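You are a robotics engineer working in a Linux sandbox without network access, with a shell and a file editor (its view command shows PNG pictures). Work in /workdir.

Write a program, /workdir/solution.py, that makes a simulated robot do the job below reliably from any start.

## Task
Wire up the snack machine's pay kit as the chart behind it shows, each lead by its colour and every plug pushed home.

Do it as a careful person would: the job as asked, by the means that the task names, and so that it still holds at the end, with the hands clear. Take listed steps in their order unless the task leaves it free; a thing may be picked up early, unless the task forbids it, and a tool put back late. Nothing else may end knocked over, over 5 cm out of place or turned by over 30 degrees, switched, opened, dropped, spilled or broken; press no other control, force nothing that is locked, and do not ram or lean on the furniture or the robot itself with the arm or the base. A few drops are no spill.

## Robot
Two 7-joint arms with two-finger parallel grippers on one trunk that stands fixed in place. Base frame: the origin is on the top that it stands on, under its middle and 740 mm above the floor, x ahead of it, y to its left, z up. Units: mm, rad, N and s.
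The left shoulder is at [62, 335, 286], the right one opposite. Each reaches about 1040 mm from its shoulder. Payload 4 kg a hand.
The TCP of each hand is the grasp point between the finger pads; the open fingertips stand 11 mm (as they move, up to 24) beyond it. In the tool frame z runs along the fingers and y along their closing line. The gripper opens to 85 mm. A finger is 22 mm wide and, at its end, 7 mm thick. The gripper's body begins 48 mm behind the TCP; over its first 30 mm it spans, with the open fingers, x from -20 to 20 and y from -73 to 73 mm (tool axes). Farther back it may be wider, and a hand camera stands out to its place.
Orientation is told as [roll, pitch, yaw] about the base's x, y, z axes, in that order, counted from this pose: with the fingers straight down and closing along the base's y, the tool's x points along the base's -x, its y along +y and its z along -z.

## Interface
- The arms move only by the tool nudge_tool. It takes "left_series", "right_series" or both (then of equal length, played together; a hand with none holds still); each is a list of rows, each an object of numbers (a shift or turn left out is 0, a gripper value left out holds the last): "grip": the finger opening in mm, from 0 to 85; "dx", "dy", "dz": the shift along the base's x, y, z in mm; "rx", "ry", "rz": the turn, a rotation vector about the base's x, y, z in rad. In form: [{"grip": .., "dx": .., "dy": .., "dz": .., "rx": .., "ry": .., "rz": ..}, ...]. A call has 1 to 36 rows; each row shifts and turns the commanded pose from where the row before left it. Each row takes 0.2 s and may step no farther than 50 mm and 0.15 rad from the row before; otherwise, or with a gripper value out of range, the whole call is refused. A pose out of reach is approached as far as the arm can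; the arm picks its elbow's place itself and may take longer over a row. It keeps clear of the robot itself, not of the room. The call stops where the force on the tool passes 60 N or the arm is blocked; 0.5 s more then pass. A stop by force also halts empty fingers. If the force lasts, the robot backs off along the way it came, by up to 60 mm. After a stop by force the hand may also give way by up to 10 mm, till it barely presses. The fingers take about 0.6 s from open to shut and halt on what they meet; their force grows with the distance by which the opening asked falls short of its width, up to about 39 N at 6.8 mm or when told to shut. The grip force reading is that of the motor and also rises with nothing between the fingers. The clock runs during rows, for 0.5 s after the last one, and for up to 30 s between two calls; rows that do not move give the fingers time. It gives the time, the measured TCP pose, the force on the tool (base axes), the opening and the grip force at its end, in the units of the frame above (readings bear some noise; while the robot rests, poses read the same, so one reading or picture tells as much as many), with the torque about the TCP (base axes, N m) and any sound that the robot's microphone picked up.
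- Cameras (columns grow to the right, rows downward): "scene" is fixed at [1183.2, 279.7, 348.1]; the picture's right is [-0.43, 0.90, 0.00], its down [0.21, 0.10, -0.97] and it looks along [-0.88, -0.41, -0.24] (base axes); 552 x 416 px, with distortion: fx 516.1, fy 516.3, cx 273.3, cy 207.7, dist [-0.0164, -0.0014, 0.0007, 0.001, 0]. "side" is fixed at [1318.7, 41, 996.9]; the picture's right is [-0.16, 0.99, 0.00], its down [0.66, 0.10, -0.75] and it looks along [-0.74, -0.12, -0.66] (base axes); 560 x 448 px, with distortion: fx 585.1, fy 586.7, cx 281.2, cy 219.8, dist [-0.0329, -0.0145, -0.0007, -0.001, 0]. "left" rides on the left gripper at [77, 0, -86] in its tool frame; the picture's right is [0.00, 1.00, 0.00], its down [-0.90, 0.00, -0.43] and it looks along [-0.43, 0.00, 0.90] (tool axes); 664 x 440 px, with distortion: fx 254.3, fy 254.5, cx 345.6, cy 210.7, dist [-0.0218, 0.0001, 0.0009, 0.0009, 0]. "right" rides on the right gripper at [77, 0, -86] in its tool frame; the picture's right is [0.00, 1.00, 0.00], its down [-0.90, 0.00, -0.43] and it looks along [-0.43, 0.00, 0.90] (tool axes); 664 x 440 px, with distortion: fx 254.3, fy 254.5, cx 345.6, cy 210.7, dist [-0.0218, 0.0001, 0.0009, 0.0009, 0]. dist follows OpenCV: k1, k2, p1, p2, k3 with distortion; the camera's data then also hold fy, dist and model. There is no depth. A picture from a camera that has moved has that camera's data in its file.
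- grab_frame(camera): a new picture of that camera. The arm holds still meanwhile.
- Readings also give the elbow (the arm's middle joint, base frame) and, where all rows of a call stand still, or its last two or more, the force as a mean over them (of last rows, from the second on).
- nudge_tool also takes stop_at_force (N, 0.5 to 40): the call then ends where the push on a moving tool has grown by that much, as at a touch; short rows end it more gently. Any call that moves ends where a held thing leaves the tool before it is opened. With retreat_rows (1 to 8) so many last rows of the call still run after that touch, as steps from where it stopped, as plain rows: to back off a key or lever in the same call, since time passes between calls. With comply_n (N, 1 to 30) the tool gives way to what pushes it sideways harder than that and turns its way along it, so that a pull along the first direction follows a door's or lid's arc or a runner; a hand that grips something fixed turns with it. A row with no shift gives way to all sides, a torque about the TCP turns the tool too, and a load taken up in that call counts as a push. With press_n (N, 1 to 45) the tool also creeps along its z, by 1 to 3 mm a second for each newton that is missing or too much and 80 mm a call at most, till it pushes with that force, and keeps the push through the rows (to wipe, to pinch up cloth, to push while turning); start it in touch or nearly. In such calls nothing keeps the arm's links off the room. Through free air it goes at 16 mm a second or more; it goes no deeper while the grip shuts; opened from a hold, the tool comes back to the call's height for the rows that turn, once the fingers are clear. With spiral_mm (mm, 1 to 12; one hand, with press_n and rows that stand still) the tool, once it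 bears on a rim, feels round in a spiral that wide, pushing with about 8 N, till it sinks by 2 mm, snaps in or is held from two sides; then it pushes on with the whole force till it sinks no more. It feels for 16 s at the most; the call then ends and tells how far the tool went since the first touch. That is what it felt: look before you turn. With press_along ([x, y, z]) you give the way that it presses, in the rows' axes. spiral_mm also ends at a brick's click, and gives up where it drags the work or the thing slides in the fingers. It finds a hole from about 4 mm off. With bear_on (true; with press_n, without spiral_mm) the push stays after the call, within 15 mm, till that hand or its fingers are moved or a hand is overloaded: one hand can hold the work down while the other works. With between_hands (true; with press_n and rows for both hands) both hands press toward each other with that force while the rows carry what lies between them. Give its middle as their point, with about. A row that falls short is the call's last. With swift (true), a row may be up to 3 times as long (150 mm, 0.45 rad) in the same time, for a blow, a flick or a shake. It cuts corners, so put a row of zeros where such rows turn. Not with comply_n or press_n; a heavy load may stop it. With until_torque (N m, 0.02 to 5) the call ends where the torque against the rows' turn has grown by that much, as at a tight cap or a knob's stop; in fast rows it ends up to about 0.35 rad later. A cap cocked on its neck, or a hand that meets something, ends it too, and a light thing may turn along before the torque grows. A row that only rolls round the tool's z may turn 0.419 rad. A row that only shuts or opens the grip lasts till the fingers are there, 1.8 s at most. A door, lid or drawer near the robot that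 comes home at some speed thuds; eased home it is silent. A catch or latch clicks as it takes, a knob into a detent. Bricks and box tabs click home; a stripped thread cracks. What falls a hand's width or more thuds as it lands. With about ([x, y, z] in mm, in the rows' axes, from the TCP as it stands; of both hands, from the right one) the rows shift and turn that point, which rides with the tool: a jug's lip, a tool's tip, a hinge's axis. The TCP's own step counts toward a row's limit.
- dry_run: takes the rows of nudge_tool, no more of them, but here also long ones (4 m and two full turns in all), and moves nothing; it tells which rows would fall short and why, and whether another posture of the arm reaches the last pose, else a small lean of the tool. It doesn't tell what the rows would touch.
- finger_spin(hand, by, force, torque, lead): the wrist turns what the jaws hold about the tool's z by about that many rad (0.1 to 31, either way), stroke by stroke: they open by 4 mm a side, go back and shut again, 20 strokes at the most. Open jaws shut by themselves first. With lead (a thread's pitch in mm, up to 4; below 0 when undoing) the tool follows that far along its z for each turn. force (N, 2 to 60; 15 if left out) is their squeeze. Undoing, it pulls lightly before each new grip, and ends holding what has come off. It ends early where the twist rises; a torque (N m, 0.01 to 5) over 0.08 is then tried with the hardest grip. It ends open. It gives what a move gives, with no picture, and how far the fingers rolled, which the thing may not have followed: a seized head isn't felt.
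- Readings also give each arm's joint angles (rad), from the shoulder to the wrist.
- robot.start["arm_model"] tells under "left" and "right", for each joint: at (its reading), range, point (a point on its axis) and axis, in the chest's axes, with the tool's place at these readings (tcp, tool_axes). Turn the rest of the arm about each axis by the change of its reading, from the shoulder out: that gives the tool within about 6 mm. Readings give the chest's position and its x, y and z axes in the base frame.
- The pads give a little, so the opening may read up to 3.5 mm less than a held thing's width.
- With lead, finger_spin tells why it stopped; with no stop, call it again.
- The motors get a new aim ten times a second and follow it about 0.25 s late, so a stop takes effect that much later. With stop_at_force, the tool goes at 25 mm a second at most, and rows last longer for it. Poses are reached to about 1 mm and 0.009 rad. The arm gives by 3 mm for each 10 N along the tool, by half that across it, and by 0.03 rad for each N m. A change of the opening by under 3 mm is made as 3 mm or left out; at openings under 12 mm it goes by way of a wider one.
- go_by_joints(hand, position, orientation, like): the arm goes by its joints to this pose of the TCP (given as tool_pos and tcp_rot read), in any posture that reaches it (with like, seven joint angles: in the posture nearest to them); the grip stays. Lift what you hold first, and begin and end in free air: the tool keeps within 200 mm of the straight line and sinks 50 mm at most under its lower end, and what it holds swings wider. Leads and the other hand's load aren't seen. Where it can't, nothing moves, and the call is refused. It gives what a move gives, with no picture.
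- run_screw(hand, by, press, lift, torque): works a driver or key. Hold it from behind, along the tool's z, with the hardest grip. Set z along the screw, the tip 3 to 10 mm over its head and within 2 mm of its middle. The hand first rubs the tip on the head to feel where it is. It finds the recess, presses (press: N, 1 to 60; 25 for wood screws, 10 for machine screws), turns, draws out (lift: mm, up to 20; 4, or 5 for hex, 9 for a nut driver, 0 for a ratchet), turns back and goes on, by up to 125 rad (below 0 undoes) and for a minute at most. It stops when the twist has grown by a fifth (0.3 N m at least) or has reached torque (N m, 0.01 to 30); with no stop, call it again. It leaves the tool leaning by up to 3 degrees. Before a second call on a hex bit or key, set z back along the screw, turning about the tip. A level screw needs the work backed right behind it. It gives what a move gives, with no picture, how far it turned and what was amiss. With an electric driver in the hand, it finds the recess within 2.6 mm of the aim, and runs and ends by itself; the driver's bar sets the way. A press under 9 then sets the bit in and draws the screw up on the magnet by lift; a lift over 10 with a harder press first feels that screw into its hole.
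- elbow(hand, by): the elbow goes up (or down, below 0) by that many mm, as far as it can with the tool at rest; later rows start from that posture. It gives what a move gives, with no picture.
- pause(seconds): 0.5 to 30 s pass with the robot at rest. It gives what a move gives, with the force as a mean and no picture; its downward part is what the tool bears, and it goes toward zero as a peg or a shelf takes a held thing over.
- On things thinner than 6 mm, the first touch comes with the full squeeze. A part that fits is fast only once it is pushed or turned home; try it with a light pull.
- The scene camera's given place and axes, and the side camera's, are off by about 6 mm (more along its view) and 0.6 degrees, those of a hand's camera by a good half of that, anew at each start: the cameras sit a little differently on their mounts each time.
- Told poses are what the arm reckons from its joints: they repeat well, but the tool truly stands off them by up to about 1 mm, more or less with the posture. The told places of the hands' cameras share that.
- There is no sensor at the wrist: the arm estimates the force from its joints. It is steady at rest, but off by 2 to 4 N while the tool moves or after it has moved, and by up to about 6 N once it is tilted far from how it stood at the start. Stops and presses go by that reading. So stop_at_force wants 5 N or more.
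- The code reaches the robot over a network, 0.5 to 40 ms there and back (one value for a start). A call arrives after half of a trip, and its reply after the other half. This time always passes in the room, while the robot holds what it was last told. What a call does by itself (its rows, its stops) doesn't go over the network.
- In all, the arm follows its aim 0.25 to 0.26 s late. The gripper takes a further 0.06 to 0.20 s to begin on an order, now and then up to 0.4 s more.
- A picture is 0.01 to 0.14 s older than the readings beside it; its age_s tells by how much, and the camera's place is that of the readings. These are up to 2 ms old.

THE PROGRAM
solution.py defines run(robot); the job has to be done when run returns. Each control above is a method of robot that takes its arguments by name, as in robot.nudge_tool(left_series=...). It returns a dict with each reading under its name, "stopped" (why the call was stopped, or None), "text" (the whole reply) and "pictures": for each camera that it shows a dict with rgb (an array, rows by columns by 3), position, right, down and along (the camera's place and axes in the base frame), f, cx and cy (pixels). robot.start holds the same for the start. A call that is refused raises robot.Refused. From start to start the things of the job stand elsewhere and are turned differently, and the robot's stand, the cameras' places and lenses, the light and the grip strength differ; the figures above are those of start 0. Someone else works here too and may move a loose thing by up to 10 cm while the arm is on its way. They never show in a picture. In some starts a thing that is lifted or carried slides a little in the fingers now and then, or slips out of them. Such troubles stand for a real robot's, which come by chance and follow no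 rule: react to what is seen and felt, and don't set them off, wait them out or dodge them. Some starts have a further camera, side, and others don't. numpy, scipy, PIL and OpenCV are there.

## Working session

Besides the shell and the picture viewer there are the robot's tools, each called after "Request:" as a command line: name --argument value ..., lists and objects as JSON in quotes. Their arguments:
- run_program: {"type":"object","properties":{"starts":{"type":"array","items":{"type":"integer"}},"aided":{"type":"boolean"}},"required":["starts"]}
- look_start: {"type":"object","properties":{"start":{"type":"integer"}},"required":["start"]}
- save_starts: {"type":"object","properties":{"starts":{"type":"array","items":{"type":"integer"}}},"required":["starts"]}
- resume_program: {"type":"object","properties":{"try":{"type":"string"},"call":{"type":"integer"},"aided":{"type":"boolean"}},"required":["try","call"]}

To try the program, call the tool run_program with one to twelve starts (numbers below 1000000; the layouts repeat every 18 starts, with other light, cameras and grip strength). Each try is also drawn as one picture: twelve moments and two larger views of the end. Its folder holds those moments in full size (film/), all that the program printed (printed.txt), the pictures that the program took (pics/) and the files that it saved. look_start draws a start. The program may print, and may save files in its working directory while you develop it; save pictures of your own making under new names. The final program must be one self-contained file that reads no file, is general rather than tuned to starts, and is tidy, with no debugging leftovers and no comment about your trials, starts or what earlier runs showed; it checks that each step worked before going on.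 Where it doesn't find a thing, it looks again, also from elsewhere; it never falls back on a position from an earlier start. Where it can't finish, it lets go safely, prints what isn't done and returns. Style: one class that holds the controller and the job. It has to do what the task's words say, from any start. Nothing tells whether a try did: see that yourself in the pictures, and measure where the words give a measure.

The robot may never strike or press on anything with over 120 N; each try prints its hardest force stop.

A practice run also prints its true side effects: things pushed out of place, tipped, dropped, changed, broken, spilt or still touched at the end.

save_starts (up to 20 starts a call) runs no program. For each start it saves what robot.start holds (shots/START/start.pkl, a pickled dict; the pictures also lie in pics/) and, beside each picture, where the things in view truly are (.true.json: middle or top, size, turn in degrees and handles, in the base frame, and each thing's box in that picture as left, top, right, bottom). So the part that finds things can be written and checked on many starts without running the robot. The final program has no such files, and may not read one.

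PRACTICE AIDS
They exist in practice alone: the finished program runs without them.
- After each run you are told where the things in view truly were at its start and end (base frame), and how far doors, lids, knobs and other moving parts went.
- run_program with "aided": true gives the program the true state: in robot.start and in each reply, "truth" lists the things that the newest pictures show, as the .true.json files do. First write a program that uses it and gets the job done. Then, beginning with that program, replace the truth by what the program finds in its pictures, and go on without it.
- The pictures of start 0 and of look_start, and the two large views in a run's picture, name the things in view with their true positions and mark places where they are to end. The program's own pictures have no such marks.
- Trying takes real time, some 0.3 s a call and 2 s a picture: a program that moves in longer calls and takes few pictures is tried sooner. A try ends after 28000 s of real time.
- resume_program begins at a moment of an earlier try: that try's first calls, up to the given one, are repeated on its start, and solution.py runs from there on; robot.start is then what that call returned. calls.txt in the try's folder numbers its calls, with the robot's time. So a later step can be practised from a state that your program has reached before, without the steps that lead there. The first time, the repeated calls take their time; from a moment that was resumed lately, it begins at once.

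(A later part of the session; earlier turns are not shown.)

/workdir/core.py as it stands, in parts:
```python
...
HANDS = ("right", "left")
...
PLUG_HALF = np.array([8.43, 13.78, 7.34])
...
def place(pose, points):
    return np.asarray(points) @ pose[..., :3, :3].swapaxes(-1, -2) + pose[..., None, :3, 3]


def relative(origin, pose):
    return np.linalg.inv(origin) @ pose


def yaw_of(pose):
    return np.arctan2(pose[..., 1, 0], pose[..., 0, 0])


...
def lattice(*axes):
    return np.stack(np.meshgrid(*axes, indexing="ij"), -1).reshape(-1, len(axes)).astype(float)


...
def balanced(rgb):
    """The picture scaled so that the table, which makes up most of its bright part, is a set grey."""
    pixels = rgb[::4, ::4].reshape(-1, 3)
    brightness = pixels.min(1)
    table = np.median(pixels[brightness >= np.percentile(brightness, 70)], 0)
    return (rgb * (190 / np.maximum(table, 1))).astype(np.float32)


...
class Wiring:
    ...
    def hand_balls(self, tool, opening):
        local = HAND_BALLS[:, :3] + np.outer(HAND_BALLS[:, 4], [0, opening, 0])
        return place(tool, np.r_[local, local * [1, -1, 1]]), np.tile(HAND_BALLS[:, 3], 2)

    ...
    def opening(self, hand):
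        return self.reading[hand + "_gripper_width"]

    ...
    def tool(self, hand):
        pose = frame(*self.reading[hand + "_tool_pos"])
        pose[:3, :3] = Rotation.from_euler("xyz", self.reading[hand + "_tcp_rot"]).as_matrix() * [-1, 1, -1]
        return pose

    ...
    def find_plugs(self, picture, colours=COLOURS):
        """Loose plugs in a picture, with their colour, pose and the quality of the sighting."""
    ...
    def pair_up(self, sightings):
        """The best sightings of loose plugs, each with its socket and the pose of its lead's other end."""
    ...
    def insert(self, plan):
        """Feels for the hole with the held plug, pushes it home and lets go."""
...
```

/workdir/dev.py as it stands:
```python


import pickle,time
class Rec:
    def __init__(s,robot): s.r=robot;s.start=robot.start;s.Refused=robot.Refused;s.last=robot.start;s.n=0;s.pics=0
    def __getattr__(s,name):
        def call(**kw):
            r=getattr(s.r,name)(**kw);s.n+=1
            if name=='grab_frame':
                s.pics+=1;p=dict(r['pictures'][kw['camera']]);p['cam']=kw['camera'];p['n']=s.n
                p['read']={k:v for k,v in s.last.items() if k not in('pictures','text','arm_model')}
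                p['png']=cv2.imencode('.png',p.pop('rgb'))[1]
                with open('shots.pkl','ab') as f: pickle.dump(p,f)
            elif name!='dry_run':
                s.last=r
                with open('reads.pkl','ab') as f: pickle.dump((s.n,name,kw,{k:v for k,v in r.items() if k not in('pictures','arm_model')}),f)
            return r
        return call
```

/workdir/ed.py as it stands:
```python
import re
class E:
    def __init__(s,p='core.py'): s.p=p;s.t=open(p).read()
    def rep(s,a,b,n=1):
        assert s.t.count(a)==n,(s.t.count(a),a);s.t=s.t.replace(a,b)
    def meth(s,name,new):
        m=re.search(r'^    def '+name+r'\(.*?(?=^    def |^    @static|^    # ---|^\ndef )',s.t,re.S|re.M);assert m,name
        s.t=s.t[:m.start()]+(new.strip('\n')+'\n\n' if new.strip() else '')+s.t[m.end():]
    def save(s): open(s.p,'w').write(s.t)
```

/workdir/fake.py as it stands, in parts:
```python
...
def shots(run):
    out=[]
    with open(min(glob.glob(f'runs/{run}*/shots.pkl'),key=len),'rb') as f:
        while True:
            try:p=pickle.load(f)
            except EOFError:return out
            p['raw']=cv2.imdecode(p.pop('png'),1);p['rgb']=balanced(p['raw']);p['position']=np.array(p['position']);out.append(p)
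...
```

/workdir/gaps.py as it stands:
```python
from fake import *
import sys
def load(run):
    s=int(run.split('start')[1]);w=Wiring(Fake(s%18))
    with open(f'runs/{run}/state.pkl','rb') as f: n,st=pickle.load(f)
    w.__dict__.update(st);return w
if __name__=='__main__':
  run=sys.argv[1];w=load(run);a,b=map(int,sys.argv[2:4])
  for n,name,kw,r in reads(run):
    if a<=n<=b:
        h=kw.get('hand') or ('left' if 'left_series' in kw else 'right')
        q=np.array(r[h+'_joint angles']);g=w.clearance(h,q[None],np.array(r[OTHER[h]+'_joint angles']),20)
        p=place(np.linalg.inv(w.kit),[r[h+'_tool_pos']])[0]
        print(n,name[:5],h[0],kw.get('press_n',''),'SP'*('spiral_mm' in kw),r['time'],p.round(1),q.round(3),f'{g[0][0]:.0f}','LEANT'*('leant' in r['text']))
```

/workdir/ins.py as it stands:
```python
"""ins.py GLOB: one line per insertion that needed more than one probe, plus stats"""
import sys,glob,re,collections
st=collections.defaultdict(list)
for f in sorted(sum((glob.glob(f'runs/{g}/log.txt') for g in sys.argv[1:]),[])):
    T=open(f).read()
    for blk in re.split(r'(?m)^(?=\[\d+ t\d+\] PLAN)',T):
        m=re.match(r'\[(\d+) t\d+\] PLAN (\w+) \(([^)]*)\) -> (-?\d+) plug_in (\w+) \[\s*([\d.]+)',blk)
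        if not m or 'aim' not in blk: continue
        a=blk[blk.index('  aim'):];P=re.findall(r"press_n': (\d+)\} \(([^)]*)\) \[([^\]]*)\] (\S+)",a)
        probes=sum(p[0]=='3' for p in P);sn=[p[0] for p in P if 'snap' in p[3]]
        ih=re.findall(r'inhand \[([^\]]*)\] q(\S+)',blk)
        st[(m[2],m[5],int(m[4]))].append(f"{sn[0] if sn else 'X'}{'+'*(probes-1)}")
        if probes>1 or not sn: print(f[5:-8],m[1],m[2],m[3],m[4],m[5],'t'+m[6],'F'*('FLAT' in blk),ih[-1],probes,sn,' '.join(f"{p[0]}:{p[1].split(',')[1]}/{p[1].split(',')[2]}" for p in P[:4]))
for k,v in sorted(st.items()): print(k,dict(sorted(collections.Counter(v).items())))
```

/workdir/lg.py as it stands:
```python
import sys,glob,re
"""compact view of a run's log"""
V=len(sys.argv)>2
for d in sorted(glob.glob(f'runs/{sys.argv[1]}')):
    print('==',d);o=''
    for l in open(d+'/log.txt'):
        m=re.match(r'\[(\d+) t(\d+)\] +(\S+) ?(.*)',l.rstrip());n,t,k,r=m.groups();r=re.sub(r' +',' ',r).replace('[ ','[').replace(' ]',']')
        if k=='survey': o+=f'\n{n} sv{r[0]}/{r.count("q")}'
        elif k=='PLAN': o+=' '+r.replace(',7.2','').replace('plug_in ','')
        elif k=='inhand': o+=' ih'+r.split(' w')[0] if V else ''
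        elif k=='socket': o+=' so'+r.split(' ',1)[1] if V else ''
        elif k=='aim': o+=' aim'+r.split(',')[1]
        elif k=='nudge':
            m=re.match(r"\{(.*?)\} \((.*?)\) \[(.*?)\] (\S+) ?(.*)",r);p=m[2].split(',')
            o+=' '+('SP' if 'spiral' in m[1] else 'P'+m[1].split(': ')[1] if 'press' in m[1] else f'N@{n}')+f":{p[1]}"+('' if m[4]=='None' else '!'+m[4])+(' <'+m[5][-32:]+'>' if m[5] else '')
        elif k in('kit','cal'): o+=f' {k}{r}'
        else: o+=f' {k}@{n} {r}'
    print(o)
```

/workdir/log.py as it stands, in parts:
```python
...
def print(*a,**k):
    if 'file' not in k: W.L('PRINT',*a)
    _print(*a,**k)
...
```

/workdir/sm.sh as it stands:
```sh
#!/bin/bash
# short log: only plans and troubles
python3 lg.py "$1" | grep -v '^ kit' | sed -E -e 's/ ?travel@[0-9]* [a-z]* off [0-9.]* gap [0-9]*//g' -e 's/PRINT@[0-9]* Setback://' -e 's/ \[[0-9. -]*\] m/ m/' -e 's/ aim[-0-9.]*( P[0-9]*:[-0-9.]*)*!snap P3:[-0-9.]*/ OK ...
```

View /workdir/v/s.png

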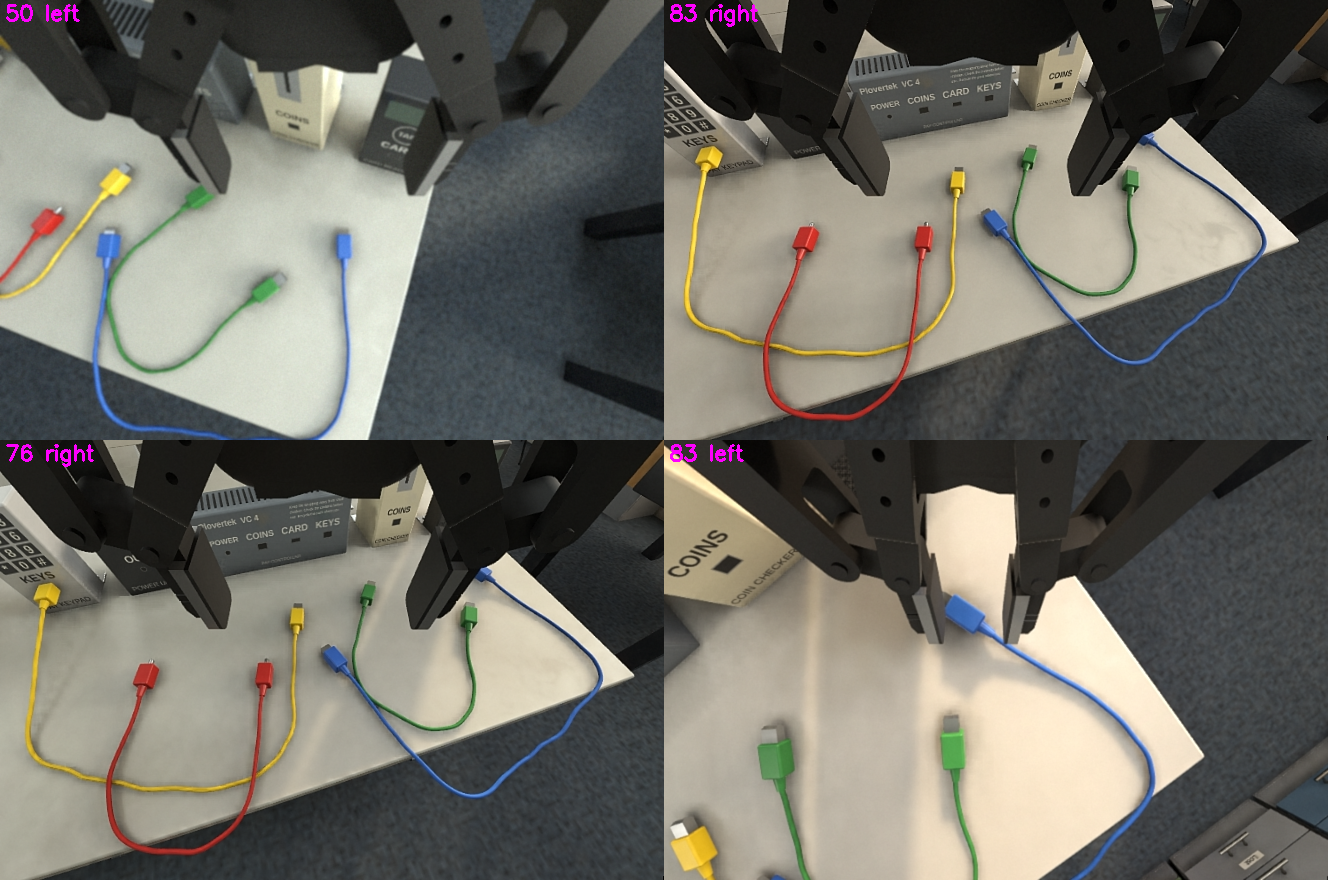

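```bash
cd /workdir && cat fake.py | head -50; cat > /tmp/q.py <<'E'
import sys; sys.path.insert(0,'/workdir')
from gaps import *
import glob
def veiled(picture, points):
    centres, radii = picture["hand"]
    rays, offsets = points - picture["position"], centres - picture["position"]
    misses = np.linalg.norm(np.cross(rays[:, None], offsets), axis=-1) / np.linalg.norm(rays, axis=1, keepdims=True)
    return ((misses - radii)[:,offsets @ picture["along"] > radii]).min()
for run in sys.argv[1:]:
    w=load(run);S=shots(run);w.seated=set()
    ns=[int(l[1:].split()[0]) for l in open(f'runs/{run}/log.txt') if ' survey ' in l][:2]
    for p in S:
        if p['cam'] in HANDS and any(n-10<p['n']<=n for n in ns) and p['read'][p['cam']+'_gripper_width']>80:
            w.reading=p['read'];p=dict(p,rgb=balanced(p['raw']),position=np.array(p['position'])+w.tool(p['cam'])[:3,:3]@w.camera_shift[p['cam']])
            p['hand']=w.hand_balls(w.tool(p['cam']),w.opening(p['cam']))
            o=[]
            for g in w.find_plugs(p):
                r=relative(w.kit,g['pose']);o.append(f"{g['colour'][0]}({r[0,3]:.0f},{r[1,3]:.0f},{np.degrees(yaw_of(r)):.0f})q{g['quality']:.2f}v{veiled(p,place(g['pose'],PLUG_HALF*lattice(*[(-1,1)]*3))):.0f}")
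            print(run[4:],p['n'],p['cam'][0],*o)
E
python3 /tmp/q.py 040_start141 040_start105 040_start104 040_start98 040_start93 040_start106
```

```text
import pickle,numpy as np,cv2,glob
from core import *
np.set_printoptions(precision=2,suppress=True,linewidth=170)
class Fake:
    class Refused(Exception):pass
    def __init__(s,n): s.start=pickle.load(open(f'shots/{n}/start.pkl','rb'))
def shots(run):
    out=[]
    with open(min(glob.glob(f'runs/{run}*/shots.pkl'),key=len),'rb') as f:
        while True:
            try:p=pickle.load(f)
            except EOFError:return out
            p['raw']=cv2.imdecode(p.pop('png'),1);p['rgb']=balanced(p['raw']);p['position']=np.array(p['position']);out.append(p)
import json
def truth(n):
    T={}
    for c in ('side','scene','left','right'):
        for t in json.load(open(f'shots/{n%18}/pics/000_{c}.true.json'))['things']:
            if 'plug' in t['name']: T[(t['name'].split()[0],)+tuple(t['centre'][:2])]=t['yaw']
    return [(c,x,y,a) for (c,x,y),a in sorted(T.items())]
def reads(run):
    out=[]
    with open(min(glob.glob(f'runs/{run}*/reads.pkl'),key=len),'rb') as f:
        while True:
            try:out.append(pickle.load(f))
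            except EOFError:return out
start141 43 r r(-199,-152,-15)q0.84v47 r(-65,-193,-17)q0.79v51 y(-269,-23,-19)q0.80v0 y(-7,-121,-19)q0.71v30 g(102,-106,-35)q0.65v32 b(21,-197,18)q0.75v51
start141 46 r r(-199,-153,-15)q0.81v22 r(-66,-193,-17)q0.81v16 y(-269,-25,-18)q0.74v9 y(-8,-122,-19)q0.75v24 g(101,-107,-34)q0.70v14 g(216,-187,-36)q0.68v1 b(20,-197,18)q0.70v29
start141 50 l r(-70,-191,-17)q0.67v27 y(-10,-119,-19)q0.77v12 g(99,-106,-35)q0.70v-1 g(214,-187,-35)q0.80v41 b(17,-195,18)q0.71v30 b(286,-112,17)q0.77v30
start141 80 r r(-199,-152,-16)q0.84v46 r(-65,-193,-17)q0.80v51 y(-7,-121,-19)q0.69v29 g(102,-107,-35)q0.67v32 b(21,-197,18)q0.75v51
start141 83 r r(-199,-153,-15)q0.81v23 r(-66,-193,-17)q0.81v17 y(-8,-122,-19)q0.75v24 g(101,-107,-34)q0.70v14 g(216,-187,-35)q0.68v2 b(20,-196,18)q0.70v29 b(287,-130,-19)q0.39v-6
start105 39 l r(-68,-195,-18)q0.43v60 y(-10,-123,-18)q0.80v54 g(100,-108,-34)q0.83v54 g(216,-187,-33)q0.46v60 b(286,-110,18)q0.76v54
start105 44 r r(-199,-154,-15)q0.84v47 r(-64,-194,-18)q0.85v54 y(-270,-25,-19)q0.81v-2 y(-6,-122,-19)q0.75v31 g(103,-107,-35)q0.71v34 b(22,-198,18)q0.80v53
start105 47 r r(-199,-154,-16)q0.81v25 r(-65,-194,-17)q0.81v16 y(-270,-24,-19)q0.74v12 y(-6,-121,-18)q0.75v24 g(103,-106,-35)q0.73v16 g(219,-186,-35)q0.70v2 b(22,-197,18)q0.74v30 b(286,-122,-55)q0.55v-7
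start105 73 r r(-198,-154,-15)q0.84v47 r(-64,-194,-17)q0.85v53 y(-6,-121,-19)q0.75v30 g(104,-107,-35)q0.72v34 b(23,-197,18)q0.81v53
start105 76 r r(-199,-153,-16)q0.81v24 r(-65,-194,-17)q0.81v16 y(-6,-121,-18)q0.76v24 g(103,-106,-35)q0.72v16 g(219,-186,-36)q0.71v2 b(22,-196,18)q0.75v30 b(287,-124,-38)q0.54v-7
start104 53 l r(-2,-38,11)q0.77v40 g(212,-146,26)q0.85v46 b(64,-89,-3)q0.79v46 b(344,-103,-3)q0.78v47
start104 59 r r(-138,-64,10)q0.69v30 r(-0,-38,11)q0.64v7 y(-291,-136,-0)q0.79v33 y(-10,-139,-0)q0.69v38 b(65,-90,-3)q0.62v31
start104 62 r r(-140,-61,12)q0.71v31 r(-2,-35,11)q0.77v10 y(-12,-136,-1)q0.76v42 g(87,-210,26)q0.83v60 g(213,-146,26)q0.70v44 b(64,-87,-3)q0.78v13 b(345,-104,-4)q0.62v28
start104 86 r r(-138,-64,10)q0.70v30 r(-0,-38,11)q0.64v6 y(-208,-62,-8)q0.74v23 y(-10,-138,1)q0.69v37 b(66,-90,-3)q0.61v30
start104 89 r r(-140,-61,11)q0.70v31 r(-2,-35,11)q0.77v10 y(-210,-59,-7)q0.67v35 y(-11,-136,0)q0.77v42 g(87,-210,27)q0.83v60 g(213,-146,25)q0.72v44 b(64,-87,-3)q0.79v13 b(345,-104,-3)q0.62v27
start98 44 r r(-264,-160,36)q0.84v39 r(-150,-79,36)q0.75v34 y(-328,-191,26)q0.85v51 y(-76,-67,27)q0.74v7 g(23,-146,16)q0.82v41 g(158,-105,16)q0.70v35 g(159,-105,14)q0.66v35 b(8,-30,-8)q0.68v5
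start98 47 r r(-264,-161,36)q0.74v34 r(-149,-79,35)q0.73v1 y(-327,-191,25)q0.57v44 y(-75,-67,25)q0.64v-1 g(23,-145,17)q0.73v30 g(159,-104,15)q0.57v1 b(8,-29,-8)q0.69v15
start98 51 l r(-147,-81,36)q0.69v11 y(-74,-69,28)q0.71v4 g(25,-147,17)q0.79v19 g(159,-106,18)q0.76v1 b(279,-93,-16)q0.81v27
start98 79 r r(-264,-161,36)q0.83v39 r(-150,-80,36)q0.75v34 y(-76,-67,29)q0.73v8 g(22,-146,17)q0.82v41 g(158,-106,16)q0.71v35 b(7,-30,-8)q0.68v5
start98 82 r r(-264,-160,36)q0.74v35 r(-150,-79,35)q0.73v1 y(-75,-67,27)q0.66v-1 g(23,-145,17)q0.74v30 g(159,-104,12)q0.56v1 b(8,-29,-8)q0.68v15
start98 86 l r(-147,-81,36)q0.69v11 y(-74,-69,29)q0.71v4 g(25,-146,17)q0.78v19 g(159,-106,17)q0.76v1 b(279,-93,-16)q0.82v28
start93 48 l y(86,-157,-4)q0.76v56 g(-0,-87,12)q0.78v47 g(139,-59,12)q0.81v38 b(275,-127,4)q0.79v56
start93 54 r r(-270,-28,-4)q0.78v-1 r(-131,-37,-5)q0.71v26 y(-192,-137,-2)q0.60v42 y(88,-156,-5)q0.69v44 g(2,-85,13)q0.66v19 g(140,-58,12)q0.66v26 b(-4,-147,9)q0.65v40
start93 57 r r(-129,-38,-3)q0.70v23 y(88,-156,-5)q0.60v38 g(3,-86,11)q0.78v20 g(140,-59,12)q0.79v24 b(-4,-147,10)q0.79v42 b(275,-126,3)q0.64v26
start93 76 r r(-270,-28,-3)q0.77v0 r(-131,-38,-5)q0.70v26 y(-180,-66,1)q0.70v33 y(88,-156,-5)q0.69v45 g(2,-85,13)q0.66v20 g(140,-58,12)q0.65v26 b(-4,-147,9)q0.65v40
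start93 79 r r(-129,-38,-3)q0.69v23 y(-177,-67,0)q0.72v31 y(88,-156,-5)q0.64v39 g(3,-86,11)q0.77v21 g(140,-59,12)q0.78v24 b(-4,-147,10)q0.79v42 b(275,-126,3)q0.64v27
start106 48 r r(-111,-123,-30)q0.79v31 r(11,-194,-30)q0.83v56 y(-321,-151,2)q0.84v42 y(-41,-144,-0)q0.77v36 g(98,-89,-13)q0.66v32 b(59,-108,-0)q0.65v35
start106 51 r r(-112,-125,-30)q0.80v-1 r(9,-196,-30)q0.78v37 y(-321,-153,2)q0.76v41 y(-43,-146,0)q0.77v13 g(95,-90,-14)q0.67v17 b(56,-110,0)q0.68v23 b(340,-109,0)q0.62v-3
start106 55 l r(-109,-126,-30)q0.68v17 r(10,-199,-31)q0.74v33 y(-40,-148,-0)q0.76v21 g(96,-101,-11)q0.59v-1 g(233,-126,-13)q0.84v37 b(58,-113,0)q0.81v8 b(338,-115,-1)q0.78v25
start106 85 r r(-111,-122,-30)q0.79v31 r(11,-194,-29)q0.83v55 y(-41,-144,1)q0.76v36 g(98,-88,-13)q0.66v32 b(59,-108,0)q0.65v34
start106 88 r r(-112,-125,-29)q0.80v-1 r(9,-196,-30)q0.78v38 y(-43,-146,1)q0.77v13 g(95,-90,-14)q0.70v17 b(56,-110,-1)q0.68v23 b(341,-108,1)q0.62v-4
start106 92 l r(-109,-126,-30)q0.67v17 r(11,-199,-30)q0.74v33 y(-40,-148,0)q0.76v21 g(96,-100,-12)q0.60v-1 g(234,-126,-13)q0.84v37 b(59,-113,0)q0.81v8 b(339,-115,-1)q0.78v25
```

```bash
cd /workdir && cat > /tmp/e.py <<'E'
import sys; sys.path.insert(0,'/workdir')
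from ed import E
e=E()
e.rep('''def sample(image, pixels):''','''def behind_hand(picture, points):
    """Whether the hand that took the picture hides any of the points."""
    centres, radii = picture["hand"]
    rays, offsets = points - picture["position"], centres - picture["position"]
    misses = np.linalg.norm(np.cross(rays[:, None], offsets), axis=-1) / np.linalg.norm(rays, axis=1, keepdims=True)
    return ((misses < radii - 2) & (offsets @ picture["along"] > radii)).any()


def sample(image, pixels):''')
e.rep('''            picture["position"] += self.tool(camera)[:3, :3] @ self.camera_shift[camera]
''','''            picture["position"] += self.tool(camera)[:3, :3] @ self.camera_shift[camera]
            picture["hand"] = self.hand_balls(self.tool(camera), self.opening(camera))
''')
e.rep('''                    plugs.append(dict(plug, colour=colour, quality=plug["quality"] - distance / 2000))
''','''                    veiled = behind_hand(picture, place(plug["pose"], PLUG_HALF * lattice(*[(-1, 1)] * 3)))
                    plugs.append(dict(plug, colour=colour, quality=plug["quality"] - distance / 2000 - 0.4 * veiled))
''')
e.rep('''                if len(self.pair_up(sightings)) + len(self.seated) == len(self.sockets):
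                    break
''','''                if sum(plug["quality"] > 0.47 for plug in self.pair_up(sightings)) + len(self.seated) == len(self.sockets):
                    break
''')
e.rep("till every loose plug has been seen.","till every loose plug has been seen well.")
e.save()
E
python3 /tmp/e.py; cat rp.py | head -30; grep -h " survey " runs/040_*/log.txt runs/036_*/log.txt | grep -o "q0\.[0-9]*" | sort | uniq -c | head -24 | tr '\n' ' '
```

```text
"""rp.py RUN n [socket_x]: replay the planner on a saved state"""
from t7 import *
from collections import Counter
def kp(w,p):
    r=relative(w.kit,p);return f"({r[0,3]:.0f},{r[1,3]:.0f},{np.degrees(yaw_of(r)):.0f})"
def show(w,plan):
    if plan is None: return 'None'
    p=plan['plug']
    return f"{p['colour']}{kp(w,p['pose'])}>{w.sockets[p['socket']]['x']} {plan['act'].__name__} {plan['hand']} m{plan['merit']:.0f} h{plan.get('harm',0):.1f} "+(kp(w,plan['spot']) if 'spot' in plan else str((plan['pull']@w.kit[:3,:3]).round()) if 'pull' in plan else '')
def state(run,n):
    w=revive(next(d for k,d in states(run) if k>=n));w.__dict__.setdefault('carried',Counter());return w
if __name__=='__main__':
    for a in sys.argv[1:]:
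        run,n,*x=a.split(':');w=state(run,int(n));H=w.harms()
        if x:
            i=next(i for i,p in enumerate(w.loose) if w.sockets[p['socket']]['x']==int(x[0]))
            print(a,'harms',[(w.sockets[p['socket']]['x'],round(h,1)) for p,h in zip(w.loose,H[i].tolist()) if h>0],show(w,w.plan_onward(w.loose[i])))
        else: print(a,show(w,w.choose()))
      1 q0.35       1 q0.36       1 q0.37       1 q0.39       1 q0.40       2 q0.41       1 q0.42       3 q0.43       3 q0.44       1 q0.45       1 q0.47       1 q0.48       4 q0.49       3 q0.50       2 q0.51       1 q0.52       2 q0.53       4 q0.54       6 q0.55       2 q0.56       5 q0.57      10 q0.58       4 q0.59      14 q0.60 
```

```bash
cd /workdir && cp core.py core_041.py && cat core.py dev.py log.py > solution.py && python3 -c "import solution"; (nohup python3 plantest.py 0 1 2 3 4 5 6 7 8 9 10 11 12 13 14 15 16 17 > /tmp/pa.txt 2>&1 &)
```

```text
(no output)
```

Request:
run_program --starts '[108,109,110,112,117,118,120,121,159,116,124,113]'

```text
start 108: the program ran to its end; ended at 579 s after 317 calls; force stops 0; side effects: none; picture: runs/041_start108/film.png
truly, at the start (base frame, mm): red lead middle [354.0, -280.0, 5.0]; red plug middle [245.0, -209.0, 8.0], turned 25.0 degrees; red plug middle [372.0, -150.0, 8.0], turned 24.0 degrees; yellow lead middle [345.0, -260.0, 3.0]; yellow plug middle [154.0, -187.0, 8.0], turned 28.0 degrees; yellow plug middle [410.0, -59.0, 8.0], turned 23.0 degrees; green lead middle [631.0, -60.0, 3.0]; green plug middle [580.0, 63.0, 8.0], turned 53.0 degrees; green plug middle [501.0, -52.0, 8.0], turned 55.0 degrees; blue lead middle [529.0, -24.0, 3.0]; blue plug middle [526.0, 181.0, 8.0], turned 44.0 degrees; blue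 plug middle [324.0, -14.0, 8.0], turned 42.0 degrees
truly, at the end (base frame, mm): red lead middle [303.0, -146.0, 19.0]; red plug middle [186.0, -109.0, 40.0], turned 45.0 degrees; red plug middle [267.0, -27.0, 40.0], turned 45.0 degrees; yellow lead middle [333.0, -150.0, 14.0]; yellow plug middle [100.0, -192.0, 40.0], turned 45.0 degrees; yellow plug middle [372.0, 80.0, 40.0], turned 45.0 degrees; green lead middle [452.0, 13.0, 25.0]; green plug middle [454.0, 161.0, 40.0], turned 45.0 degrees; green plug middle [302.0, 10.0, 41.0], turned 45.0 degrees; blue lead middle [523.0, 25.0, 13.0]; blue plug middle [540.0, 245.0, 40.0], turned 45.0 degrees; blue plug middle [338.0, 44.0, 40.0], turned 45.0 degrees
All eight plugs are home.

start 109: the program ran to its end; ended at 582 s after 336 calls; force stops 0; side effects: none; picture: runs/041_start109/film.png
truly, at the start (base frame, mm): red lead middle [297.0, -283.0, 3.0]; red plug middle [183.0, -219.0, 8.0], turned 28.0 degrees; red plug middle [307.0, -153.0, 8.0], turned 28.0 degrees; yellow lead middle [339.0, -294.0, 3.0]; yellow plug middle [135.0, -267.0, 8.0], turned 40.0 degrees; yellow plug middle [350.0, -88.0, 8.0], turned 40.0 degrees; green lead middle [596.0, -33.0, 4.0]; green plug middle [572.0, 98.0, 8.0], turned 40.0 degrees; green plug middle [470.0, 3.0, 8.0], turned 42.0 degrees; blue lead middle [620.0, 1.0, 3.0]; blue plug middle [582.0, 210.0, 8.0], turned 53.0 degrees; blue plug middle [423.0, -25.0, 8.0], turned 51.0 degrees
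truly, at the end (base frame, mm): red lead middle [303.0, -146.0, 19.0]; red plug middle [186.0, -108.0, 40.0], turned 45.0 degrees; red plug middle [267.0, -27.0, 40.0], turned 45.0 degrees; yellow lead middle [332.0, -153.0, 15.0]; yellow plug middle [100.0, -192.0, 40.0], turned 45.0 degrees; yellow plug middle [372.0, 80.0, 40.0], turned 45.0 degrees; green lead middle [454.0, 16.0, 19.0]; green plug middle [454.0, 162.0, 40.0], turned 45.0 degrees; green plug middle [302.0, 10.0, 40.0], turned 46.0 degrees; blue lead middle [499.0, 29.0, 13.0]; blue plug middle [540.0, 245.0, 40.0], turned 45.0 degrees; blue plug middle [338.0, 43.0, 40.0], turned 44.0 degrees
All eight plugs are home.

start 110: the program ran to its end; ended at 622 s after 340 calls; force stops 0; side effects: none; picture: runs/041_start110/film.png
truly, at the start (base frame, mm): red lead middle [292.0, -195.0, 3.0]; red plug middle [171.0, -147.0, 8.0], turned 36.0 degrees; red plug middle [285.0, -65.0, 8.0], turned 36.0 degrees; yellow lead middle [315.0, -258.0, 3.0]; yellow plug middle [112.0, -220.0, 8.0], turned 37.0 degrees; yellow plug middle [336.0, -53.0, 8.0], turned 37.0 degrees; green lead middle [563.0, 22.0, 3.0]; green plug middle [536.0, 151.0, 8.0], turned 44.0 degrees; green plug middle [435.0, 54.0, 8.0], turned 44.0 degrees; blue lead middle [582.0, -54.0, 3.0]; blue plug middle [652.0, 139.0, 8.0], turned 23.0 degrees; blue plug middle [394.0, 29.0, 8.0], turned 23.0 degrees
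truly, at the end (base frame, mm): red lead middle [303.0, -146.0, 19.0]; red plug middle [186.0, -108.0, 40.0], turned 45.0 degrees; red plug middle [268.0, -27.0, 40.0], turned 45.0 degrees; yellow lead middle [326.0, -157.0, 14.0]; yellow plug middle [100.0, -192.0, 40.0], turned 45.0 degrees; yellow plug middle [372.0, 80.0, 40.0], turned 45.0 degrees; green lead middle [451.0, 12.0, 23.0]; green plug middle [454.0, 162.0, 40.0], turned 45.0 degrees; green plug middle [302.0, 10.0, 40.0], turned 45.0 degrees; blue lead middle [544.0, 40.0, 13.0]; blue plug middle [540.0, 245.0, 40.0], turned 45.0 degrees; blue plug middle [338.0, 43.0, 40.0], turned 45.0 degrees
All eight plugs are home.

start 112: the program ran to its end; ended at 569 s after 324 calls; force stops 0; side effects: none; picture: runs/041_start112/film.png
truly, at the start (base frame, mm): red lead middle [287.0, -226.0, 3.0]; red plug middle [164.0, -182.0, 8.0], turned 38.0 degrees; red plug middle [275.0, -96.0, 8.0], turned 38.0 degrees; yellow lead middle [438.0, -279.0, -8.0]; yellow plug middle [234.0, -300.0, 8.0], turned 53.0 degrees; yellow plug middle [404.0, -77.0, 8.0], turned 53.0 degrees; green lead middle [569.0, -31.0, 3.0]; green plug middle [569.0, 101.0, 8.0], turned 32.0 degrees; green plug middle [451.0, 26.0, 8.0], turned 32.0 degrees; blue lead middle [592.0, -32.0, 3.0]; blue plug middle [616.0, 172.0, 8.0], turned 36.0 degrees; blue plug middle [390.0, 6.0, 8.0], turned 36.0 degrees
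truly, at the end (base frame, mm): red lead middle [303.0, -146.0, 19.0]; red plug middle [186.0, -108.0, 40.0], turned 45.0 degrees; red plug middle [267.0, -27.0, 40.0], turned 45.0 degrees; yellow lead middle [330.0, -154.0, 14.0]; yellow plug middle [100.0, -192.0, 40.0], turned 45.0 degrees; yellow plug middle [372.0, 80.0, 40.0], turned 45.0 degrees; green lead middle [451.0, 12.0, 24.0]; green plug middle [454.0, 162.0, 40.0], turned 45.0 degrees; green plug middle [302.0, 10.0, 40.0], turned 45.0 degrees; blue lead middle [546.0, 42.0, 13.0]; blue plug middle [540.0, 245.0, 40.0], turned 45.0 degrees; blue plug middle [339.0, 44.0, 40.0], turned 45.0 degrees
All eight plugs are home.

start 117: the program ran to its end; ended at 588 s after 325 calls; force stops 0; side effects: none; picture: runs/041_start117/film.png
truly, at the start (base frame, mm): red lead middle [364.0, -152.0, 3.0]; red plug middle [240.0, -194.0, 8.0], turned 76.0 degrees; red plug middle [273.0, -58.0, 8.0], turned 76.0 degrees; yellow lead middle [332.0, -218.0, 3.0]; yellow plug middle [127.0, -237.0, 8.0], turned 53.0 degrees; yellow plug middle [297.0, -15.0, 8.0], turned 53.0 degrees; green lead middle [527.0, -10.0, 4.0]; green plug middle [447.0, 87.0, 8.0], turned 71.0 degrees; green plug middle [392.0, -41.0, 8.0], turned 76.0 degrees; blue lead middle [628.0, -65.0, -4.0]; blue plug middle [666.0, 139.0, 8.0], turned 32.0 degrees; blue plug middle [436.0, -15.0, 8.0], turned 28.0 degrees
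truly, at the end (base frame, mm): red lead middle [303.0, -146.0, 19.0]; red plug middle [186.0, -108.0, 40.0], turned 45.0 degrees; red plug middle [267.0, -27.0, 40.0], turned 45.0 degrees; yellow lead middle [327.0, -157.0, 14.0]; yellow plug middle [100.0, -192.0, 40.0], turned 45.0 degrees; yellow plug middle [372.0, 80.0, 40.0], turned 45.0 degrees; green lead middle [445.0, 8.0, 24.0]; green plug middle [454.0, 162.0, 40.0], turned 45.0 degrees; green plug middle [302.0, 10.0, 40.0], turned 45.0 degrees; blue lead middle [559.0, 56.0, 14.0]; blue plug middle [540.0, 245.0, 40.0], turned 45.0 degrees; blue plug middle [338.0, 43.0, 40.0], turned 45.0 degrees
All eight plugs are home.

start 118: the program ran to its end; ended at 686 s after 373 calls; force stops 0; side effects: none; picture: runs/041_start118/film.png
truly, at the start (base frame, mm): red lead middle [250.0, -191.0, 3.0]; red plug middle [130.0, -138.0, 8.0], turned 34.0 degrees; red plug middle [247.0, -60.0, 8.0], turned 34.0 degrees; yellow lead middle [392.0, -249.0, 3.0]; yellow plug middle [189.0, -284.0, 8.0], turned 57.0 degrees; yellow plug middle [341.0, -49.0, 8.0], turned 57.0 degrees; green lead middle [584.0, -93.0, 3.0]; green plug middle [518.0, 21.0, 8.0], turned 62.0 degrees; green plug middle [453.0, -103.0, 8.0], turned 62.0 degrees; blue lead middle [576.0, -32.0, 3.0]; blue plug middle [640.0, 163.0, 8.0], turned 22.0 degrees; blue plug middle [381.0, 57.0, 8.0], turned 22.0 degrees
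truly, at the end (base frame, mm): red lead middle [303.0, -146.0, 19.0]; red plug middle [186.0, -109.0, 40.0], turned 45.0 degrees; red plug middle [267.0, -27.0, 40.0], turned 45.0 degrees; yellow lead middle [331.0, -154.0, 15.0]; yellow plug middle [100.0, -192.0, 40.0], turned 45.0 degrees; yellow plug middle [373.0, 80.0, 40.0], turned 45.0 degrees; green lead middle [454.0, 16.0, 20.0]; green plug middle [454.0, 162.0, 40.0], turned 45.0 degrees; green plug middle [302.0, 10.0, 40.0], turned 45.0 degrees; blue lead middle [497.0, 28.0, 14.0]; blue plug middle [540.0, 245.0, 40.0], turned 45.0 degrees; blue plug middle [338.0, 43.0, 40.0], turned 45.0 degrees
All eight plugs are home.

start 120: the program ran to its end; ended at 675 s after 385 calls; force stops 0; side effects: none; picture: runs/041_start120/film.png
truly, at the start (base frame, mm): red lead middle [283.0, -233.0, 3.0]; red plug middle [162.0, -182.0, 8.0], turned 35.0 degrees; red plug middle [277.0, -102.0, 8.0], turned 35.0 degrees; yellow lead middle [398.0, -290.0, -3.0]; yellow plug middle [192.0, -298.0, 8.0], turned 49.0 degrees; yellow plug middle [375.0, -86.0, 8.0], turned 49.0 degrees; green lead middle [594.0, 81.0, 3.0]; green plug middle [526.0, 194.0, 8.0], turned 63.0 degrees; green plug middle [462.0, 69.0, 8.0], turned 63.0 degrees; blue lead middle [647.0, 44.0, 3.0]; blue plug middle [572.0, 234.0, 8.0], turned 65.0 degrees; blue plug middle [452.0, -19.0, 8.0], turned 65.0 degrees
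truly, at the end (base frame, mm): red lead middle [303.0, -146.0, 18.0]; red plug middle [186.0, -108.0, 40.0], turned 45.0 degrees; red plug middle [268.0, -27.0, 39.0], turned 45.0 degrees; yellow lead middle [330.0, -154.0, 14.0]; yellow plug middle [100.0, -192.0, 40.0], turned 45.0 degrees; yellow plug middle [373.0, 80.0, 40.0], turned 45.0 degrees; green lead middle [452.0, 13.0, 24.0]; green plug middle [454.0, 162.0, 40.0], turned 45.0 degrees; green plug middle [302.0, 10.0, 40.0], turned 46.0 degrees; blue lead middle [550.0, 46.0, 13.0]; blue plug middle [540.0, 245.0, 40.0], turned 45.0 degrees; blue plug middle [339.0, 44.0, 40.0], turned 45.0 degrees
Setback: the yellow plug did not go home.
All eight plugs are home.

start 121: the program ran to its end; ended at 681 s after 373 calls; force stops 0; side effects: none; picture: runs/041_start121/film.png
truly, at the start (base frame, mm): red lead middle [371.0, -269.0, 5.0]; red plug middle [260.0, -196.0, 8.0], turned 25.0 degrees; red plug middle [389.0, -141.0, 8.0], turned 26.0 degrees; yellow lead middle [363.0, -219.0, 3.0]; yellow plug middle [163.0, -252.0, 8.0], turned 56.0 degrees; yellow plug middle [317.0, -18.0, 8.0], turned 56.0 degrees; green lead middle [530.0, 14.0, 3.0]; green plug middle [516.0, 146.0, 8.0], turned 38.0 degrees; green plug middle [406.0, 59.0, 8.0], turned 38.0 degrees; blue lead middle [614.0, -28.0, 3.0]; blue plug middle [579.0, 174.0, 8.0], turned 53.0 degrees; blue plug middle [410.0, -50.0, 8.0], turned 53.0 degrees
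truly, at the end (base frame, mm): red lead middle [313.0, -85.0, 30.0]; red plug middle [186.0, -108.0, 40.0], turned 46.0 degrees; red plug middle [268.0, -27.0, 40.0], turned 46.0 degrees; yellow lead middle [330.0, -154.0, 14.0]; yellow plug middle [100.0, -192.0, 40.0], turned 45.0 degrees; yellow plug middle [372.0, 80.0, 40.0], turned 45.0 degrees; green lead middle [451.0, 12.0, 24.0]; green plug middle [454.0, 162.0, 40.0], turned 45.0 degrees; green plug middle [302.0, 10.0, 40.0], turned 45.0 degrees; blue lead middle [548.0, 44.0, 13.0]; blue plug middle [540.0, 245.0, 40.0], turned 45.0 degrees; blue plug middle [339.0, 44.0, 40.0], turned 45.0 degrees
All eight plugs are home.

start 159: the program ran to its end; ended at 1223 s after 617 calls; force stops 0; side effects: none; picture: runs/041_start159/film.png
truly, at the start (base frame, mm): red lead middle [535.0, -136.0, 5.0]; red plug middle [420.0, -72.0, 8.0], turned 29.0 degrees; red plug middle [543.0, -6.0, 8.0], turned 28.0 degrees; yellow lead middle [471.0, -107.0, 3.0]; yellow plug middle [278.0, -30.0, 8.0], turned 26.0 degrees; yellow plug middle [532.0, 88.0, 8.0], turned 26.0 degrees; green lead middle [696.0, 79.0, 3.0]; green plug middle [736.0, 200.0, 8.0], turned 10.0 degrees; green plug middle [599.0, 175.0, 8.0], turned 10.0 degrees; blue lead middle [804.0, 110.0, -2.0]; blue plug middle [735.0, 302.0, 8.0], turned 63.0 degrees; blue plug middle [607.0, 53.0, 8.0], turned 63.0 degrees
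truly, at the end (base frame, mm): red lead middle [446.0, -2.0, 19.0]; red plug middle [328.0, 33.0, 40.0], turned 45.0 degrees; red plug middle [409.0, 114.0, 40.0], turned 46.0 degrees; yellow lead middle [447.0, -29.0, 15.0]; yellow plug middle [242.0, -50.0, 40.0], turned 45.0 degrees; yellow plug middle [515.0, 220.0, 40.0], turned 45.0 degrees; green lead middle [534.0, 196.0, 19.0]; green plug middle [443.0, 151.0, 41.0], turned 45.0 degrees; green plug middle [595.0, 303.0, 40.0], turned 45.0 degrees; blue lead middle [649.0, 169.0, 13.0]; blue plug middle [681.0, 385.0, 40.0], turned 43.0 degrees; blue plug middle [479.0, 182.0, 39.0], turned 39.0 degrees
Setback: the blue lead hangs before the socket.
Setback: the green plug did not go home.
Setback: the right arm met something: stopped in row 1 (right hand): the force on the tool changed by as much as was asked; the commanded pose now lies on the row's line, as far along as the tool got.
All eight plugs are home.

start 116: the program ran to its end; ended at 919 s after 507 calls; force stops 0; side effects: none; picture: runs/041_start116/film.png
truly, at the start (base frame, mm): red lead middle [500.0, -73.0, 3.0]; red plug middle [380.0, -123.0, 8.0], turned 80.0 degrees; red plug middle [403.0, 15.0, 8.0], turned 80.0 degrees; yellow lead middle [543.0, -103.0, 3.0]; yellow plug middle [354.0, -190.0, 8.0], turned 71.0 degrees; yellow plug middle [444.0, 75.0, 8.0], turned 73.0 degrees; green lead middle [701.0, 98.0, 3.0]; green plug middle [637.0, 214.0, 8.0], turned 61.0 degrees; green plug middle [570.0, 91.0, 8.0], turned 62.0 degrees; blue lead middle [676.0, 104.0, 4.0]; blue plug middle [715.0, 306.0, 8.0], turned 29.0 degrees; blue plug middle [478.0, 159.0, 8.0], turned 37.0 degrees
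truly, at the end (base frame, mm): red lead middle [445.0, -4.0, 19.0]; red plug middle [328.0, 33.0, 40.0], turned 45.0 degrees; red plug middle [409.0, 114.0, 40.0], turned 45.0 degrees; yellow lead middle [475.0, -8.0, 13.0]; yellow plug middle [242.0, -50.0, 40.0], turned 45.0 degrees; yellow plug middle [514.0, 222.0, 40.0], turned 45.0 degrees; green lead middle [593.0, 156.0, 20.0]; green plug middle [595.0, 303.0, 40.0], turned 45.0 degrees; green plug middle [443.0, 151.0, 40.0], turned 45.0 degrees; blue lead middle [674.0, 174.0, 13.0]; blue plug middle [681.0, 386.0, 40.0], turned 45.0 degrees; blue plug middle [480.0, 185.0, 40.0], turned 45.0 degrees
Setback: the yellow plug did not go home.
Setback: the red plug does not sit right in the fingers.
All eight plugs are home.

start 124: the program ran to its end; ended at 782 s after 417 calls; force stops 0; side effects: none; picture: runs/041_start124/film.png
truly, at the start (base frame, mm): red lead middle [555.0, -81.0, 4.0]; red plug middle [460.0, 10.0, 8.0], turned 14.0 degrees; red plug middle [597.0, 43.0, 8.0], turned 14.0 degrees; yellow lead middle [534.0, -161.0, -4.0]; yellow plug middle [328.0, -155.0, 8.0], turned 46.0 degrees; yellow plug middle [524.0, 44.0, 8.0], turned 45.0 degrees; green lead middle [703.0, 120.0, 3.0]; green plug middle [704.0, 252.0, 8.0], turned 32.0 degrees; green plug middle [584.0, 179.0, 8.0], turned 32.0 degrees; blue lead middle [776.0, 127.0, 3.0]; blue plug middle [772.0, 332.0, 8.0], turned 44.0 degrees; blue plug middle [571.0, 137.0, 8.0], turned 44.0 degrees
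truly, at the end (base frame, mm): red lead middle [445.0, -3.0, 19.0]; red plug middle [328.0, 33.0, 40.0], turned 45.0 degrees; red plug middle [409.0, 114.0, 40.0], turned 46.0 degrees; yellow lead middle [472.0, -12.0, 15.0]; yellow plug middle [242.0, -50.0, 40.0], turned 45.0 degrees; yellow plug middle [514.0, 222.0, 40.0], turned 46.0 degrees; green lead middle [592.0, 154.0, 21.0]; green plug middle [595.0, 303.0, 40.0], turned 45.0 degrees; green plug middle [443.0, 151.0, 40.0], turned 45.0 degrees; blue lead middle [688.0, 184.0, 13.0]; blue plug middle [681.0, 386.0, 40.0], turned 45.0 degrees; blue plug middle [480.0, 185.0, 40.0], turned 45.0 degrees
All eight plugs are home.

start 113: the program ran to its end; ended at 1062 s after 543 calls; force stops 0; side effects: none; picture: runs/041_start113/film.png
truly, at the start (base frame, mm): red lead middle [451.0, -57.0, 3.0]; red plug middle [325.0, -88.0, 8.0], turned 71.0 degrees; red plug middle [369.0, 44.0, 8.0], turned 71.0 degrees; yellow lead middle [595.0, -122.0, -8.0]; yellow plug middle [391.0, -167.0, 8.0], turned 58.0 degrees; yellow plug middle [546.0, 76.0, 8.0], turned 62.0 degrees; green lead middle [766.0, 103.0, 4.0]; green plug middle [701.0, 218.0, 8.0], turned 62.0 degrees; green plug middle [634.0, 95.0, 8.0], turned 61.0 degrees; blue lead middle [652.0, 123.0, 3.0]; blue plug middle [656.0, 328.0, 8.0], turned 42.0 degrees; blue plug middle [448.0, 140.0, 8.0], turned 42.0 degrees
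truly, at the end (base frame, mm): red lead middle [445.0, -3.0, 19.0]; red plug middle [328.0, 33.0, 40.0], turned 46.0 degrees; red plug middle [409.0, 114.0, 40.0], turned 46.0 degrees; yellow lead middle [475.0, -9.0, 14.0]; yellow plug middle [242.0, -50.0, 40.0], turned 45.0 degrees; yellow plug middle [514.0, 222.0, 40.0], turned 45.0 degrees; green lead middle [592.0, 153.0, 25.0]; green plug middle [595.0, 303.0, 40.0], turned 45.0 degrees; green plug middle [443.0, 151.0, 40.0], turned 45.0 degrees; blue lead middle [675.0, 172.0, 13.0]; blue plug middle [681.0, 386.0, 40.0], turned 45.0 degrees; blue plug middle [480.0, 185.0, 40.0], turned 45.0 degrees
Setback: the fingers closed to 17.3 mm, not on what they were meant to.
Setback: the left arm met something: stopped in row 3 (left hand): the force on the tool changed by as much as was asked; the commanded pose now lies on the row's line, as far along as the tool got.
All eight plugs are home.
```

```bash
cd /workdir; grep -c LEANT runs/041_*/log.txt | grep -v ":0"; ./sm.sh 041_start159 260; grep seated runs/041_start159/log.txt; cat /tmp/pa.txt | cut -c1-330
```

```text
== runs/041_start159
50 yellow (-269,-24,-19) -> -310 R m31 OK
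89 blue (289,-110,17) -> 310 REL L m-4 spot(180,-90,-0) h0.0/0.3 
125 blue (180,-87,12) -> 310 L m-2 OK
167 red (-199,-152,-15) -> -190 R m37 OK
192 red (-62,-190,-40) -> -75 R m37 OK
222 yellow (-7,-122,-18) -> 75 REL R m18 spot(-30,-200,-0) h1.7/0.2 
242 blue (20,-197,16) -> 25 R m27 h0.2/0.0 OK
270 green (214,-188,-43) -> 190 pull R None m-100 at(126,-295,26,38)[-117.32 25.2 0.] 
289 green (136,-208,-64) -> 190 pull R None m-65 at(52,-266,24,-141)[-40.68 29.07 0.] 
306 green (108,-203,-72) -> 190 pull R None m-61 at(-18,-264,24,2)[-33.25 37.34 0.] 
321 green (101,-106,-78) -> 190 L m-0 OK
356 yellow (-72,-144,-14) -> 75 pull R None m-45 at(-88,-208,24,81)[13.41 -48.17 0.] COV 
373 yellow (-64,-192,-9) -> 75 R m12 OK
403 green (101,-216,-102) -> -25 R m34 BACK@408 True RECOVER@418   the blue lead hangs before the socket.
440 green (109,-213,-126) -> -25 pull R None m-115 at(2,-147,24,-90)[50.71 108.76 0.] 
457 green (91,-172,165) -> -25 L m15 P18:-160.3 P3:-158.1 FLAT@471 -5.0 aim-15.2 P10:-21.2 P16:-18.7 P22:-18.3 P28:-18.0 P3:-17.7 P10:-21.6 P16:-19.0 P22:-18.7 P28:-18.3 P3:-18.2 P10:-18.9 P16:-18.7 P22:-18.3 P28:-17.0 P3:-17.0 P10:-25.3 P3:-25.3 P10:-20.8 P16
543 green (85,-172,135) -> -25 REL R m29 spot(-30,-48,-0) 
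563 green (-29,-65,22) -> -25 pull R None m-133 at(-4,-101,24,-26)[31.32 -38.98 0.] COV N@572:-106.6 <): the force on the tool changed> RECOVER@572   the right arm met something: stopped in row 1 (right hand): the force on the tool changed by as much as was as
578 green (-33,-79,33) -> -25 R m27 COV P18:-88.7 P3:-87.8 FLAT@590 -3.1 OK seated@616 proud [] PRINT@617 All eight plugs are home.
[616 t1220] seated 0.95/-0.3 0.93/0.0 0.92/0.3 0.96/1.1 0.93/-0.7 0.97/-0.5 0.96/0.9 0.79/0.0 proud []
0 : -310Lt3 [-190t-20 -220,-128>-210,-65] -190Lt2 190 -75 75 25 -25/2 310Lt13 10s
1 : 310Lt13 [-190Lt-10 -281,-94>-210,-48] [-310t50 -349,-94>-270,-48] -310Lt2 -190Lt2 190 25 -25 75/2 -75 13s
2 : -310Lt2 310Lt2 -190Lt2 190 25 [A75t0 -50,-94>-60,-120] -25 75 -75 51s
3 : [-310t10 -193,-141>-180,-65] -310Lt2 310Lt7/3 [PULL -190 -272,-32>-184,-114 L48] -190 -75 [A25t0 -5,-151>0,-240] 75 190 -25 25 186s
4 : [-310t20/3 -301,-196>-180,-65] -310Lt3 310Lt7/3 -190Lt2 190 -75 25 -25!0.3 75 60s
5 : -310 -190 -75 75 25 [-25t-10 78,-189>-30,-65] 310Lt3/2 [190Lt-10/2 213,-150>120,-48] 190Lt12 -25 82s
6 : -310 [PULL 310L 298,-46>200,-116 L48] [310Lt-10 200,-116>180,-90] 310Lt2 -190 -75 25 75 [-25Lt-10/3 113,-126>120,-90] -25Lt2/2 [190Lt-10/2 249,-92>120,-48] 190Lt12 107s
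7 : -310 -190 [PULL 190L 232,-40>170,-85 L68] -75 [A75t0 7,-99>-30,-200] 25 -25Lt2/2 [310Lt-20/2 294,-145>90,-90] 310Lt2 [190Lt0 170,-85>120,-48] 190Lt12 75 79s
8 : -310 [310Lt-10/2 275,-99>90,-65] 310Lt2 -190 [190Lt-10/3 155,-108>90,-48] 190Lt12 [A-25Lt-10 21,-148>90,-90] 25 -25Lt2/2 75Lt3 -75 36s
9 : [-310t50 -335,-61>-270,-48] -310Lt2 310Lt2 -190/3 190 [A25t0 41,-123>120,-90] 75 -75/2 -25 25/2 35s
10 : [-310t30 -315,-144>-180,-65] -310Lt2 [PULL -190 -253,1>-184,-83 L88] -190 190 -75 25 310Lt7/3 [A75t0 -41,-85>-60,-200] -25 75 35s
11 : [PULL -310 -336,-31>-317,-61 L148] [PULL -310 -317,-61>-214,-113 L68] -310Lt2 310Lt7/2 -190Lt2 190/2 25 75/2 -75 [-25t40 -13,-33>-30,-65] -25 32s
12 : [-310t30/3 -322,-159>-180,-65] -310Lt2 310Lt13 -190Lt2 190Lt16 -75 25/2 75 -25/2 8s
13 : [-310t40 -310,-96>-240,-48] -310Lt2 310Lt12 [-190t30 -201,-125>-210,-90] -190Lt2 190 -75 25 [A-25t0 82,-48>120,-90] 75 -25/2 31s
14 : [-310t30/3 -286,-121>-210,-65] -310Lt2 310Lt12 190 [A25t0 69,-75>60,-240] 75 -190Lt3 -75 -25/2 25 35s
15 : -310/2 [310Lt-10 297,-114>180,-90] 310Lt2 -190 -75 [A75t0 2,-122>-30,-160] 25 [PULL 190 225,-187>137,-183 L127] 75 -25 [PULL 190 137,-183>90,-180 L138] [190t10/2 90,-180>-120,-90 !1.0] [190Lt0 -121,-87>120,-48] 190Lt12 126s
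16 : -310 [310Lt-20/3 330,-120>150,-120] [310Lt-10 151,-122>150,-90] 310Lt2 -190 25 [A75t0/2 -49,-149>-120,-120] -75 -25 [190Lt-10/2 225,-129>90,-48] 190Lt12 75/2 84s
```

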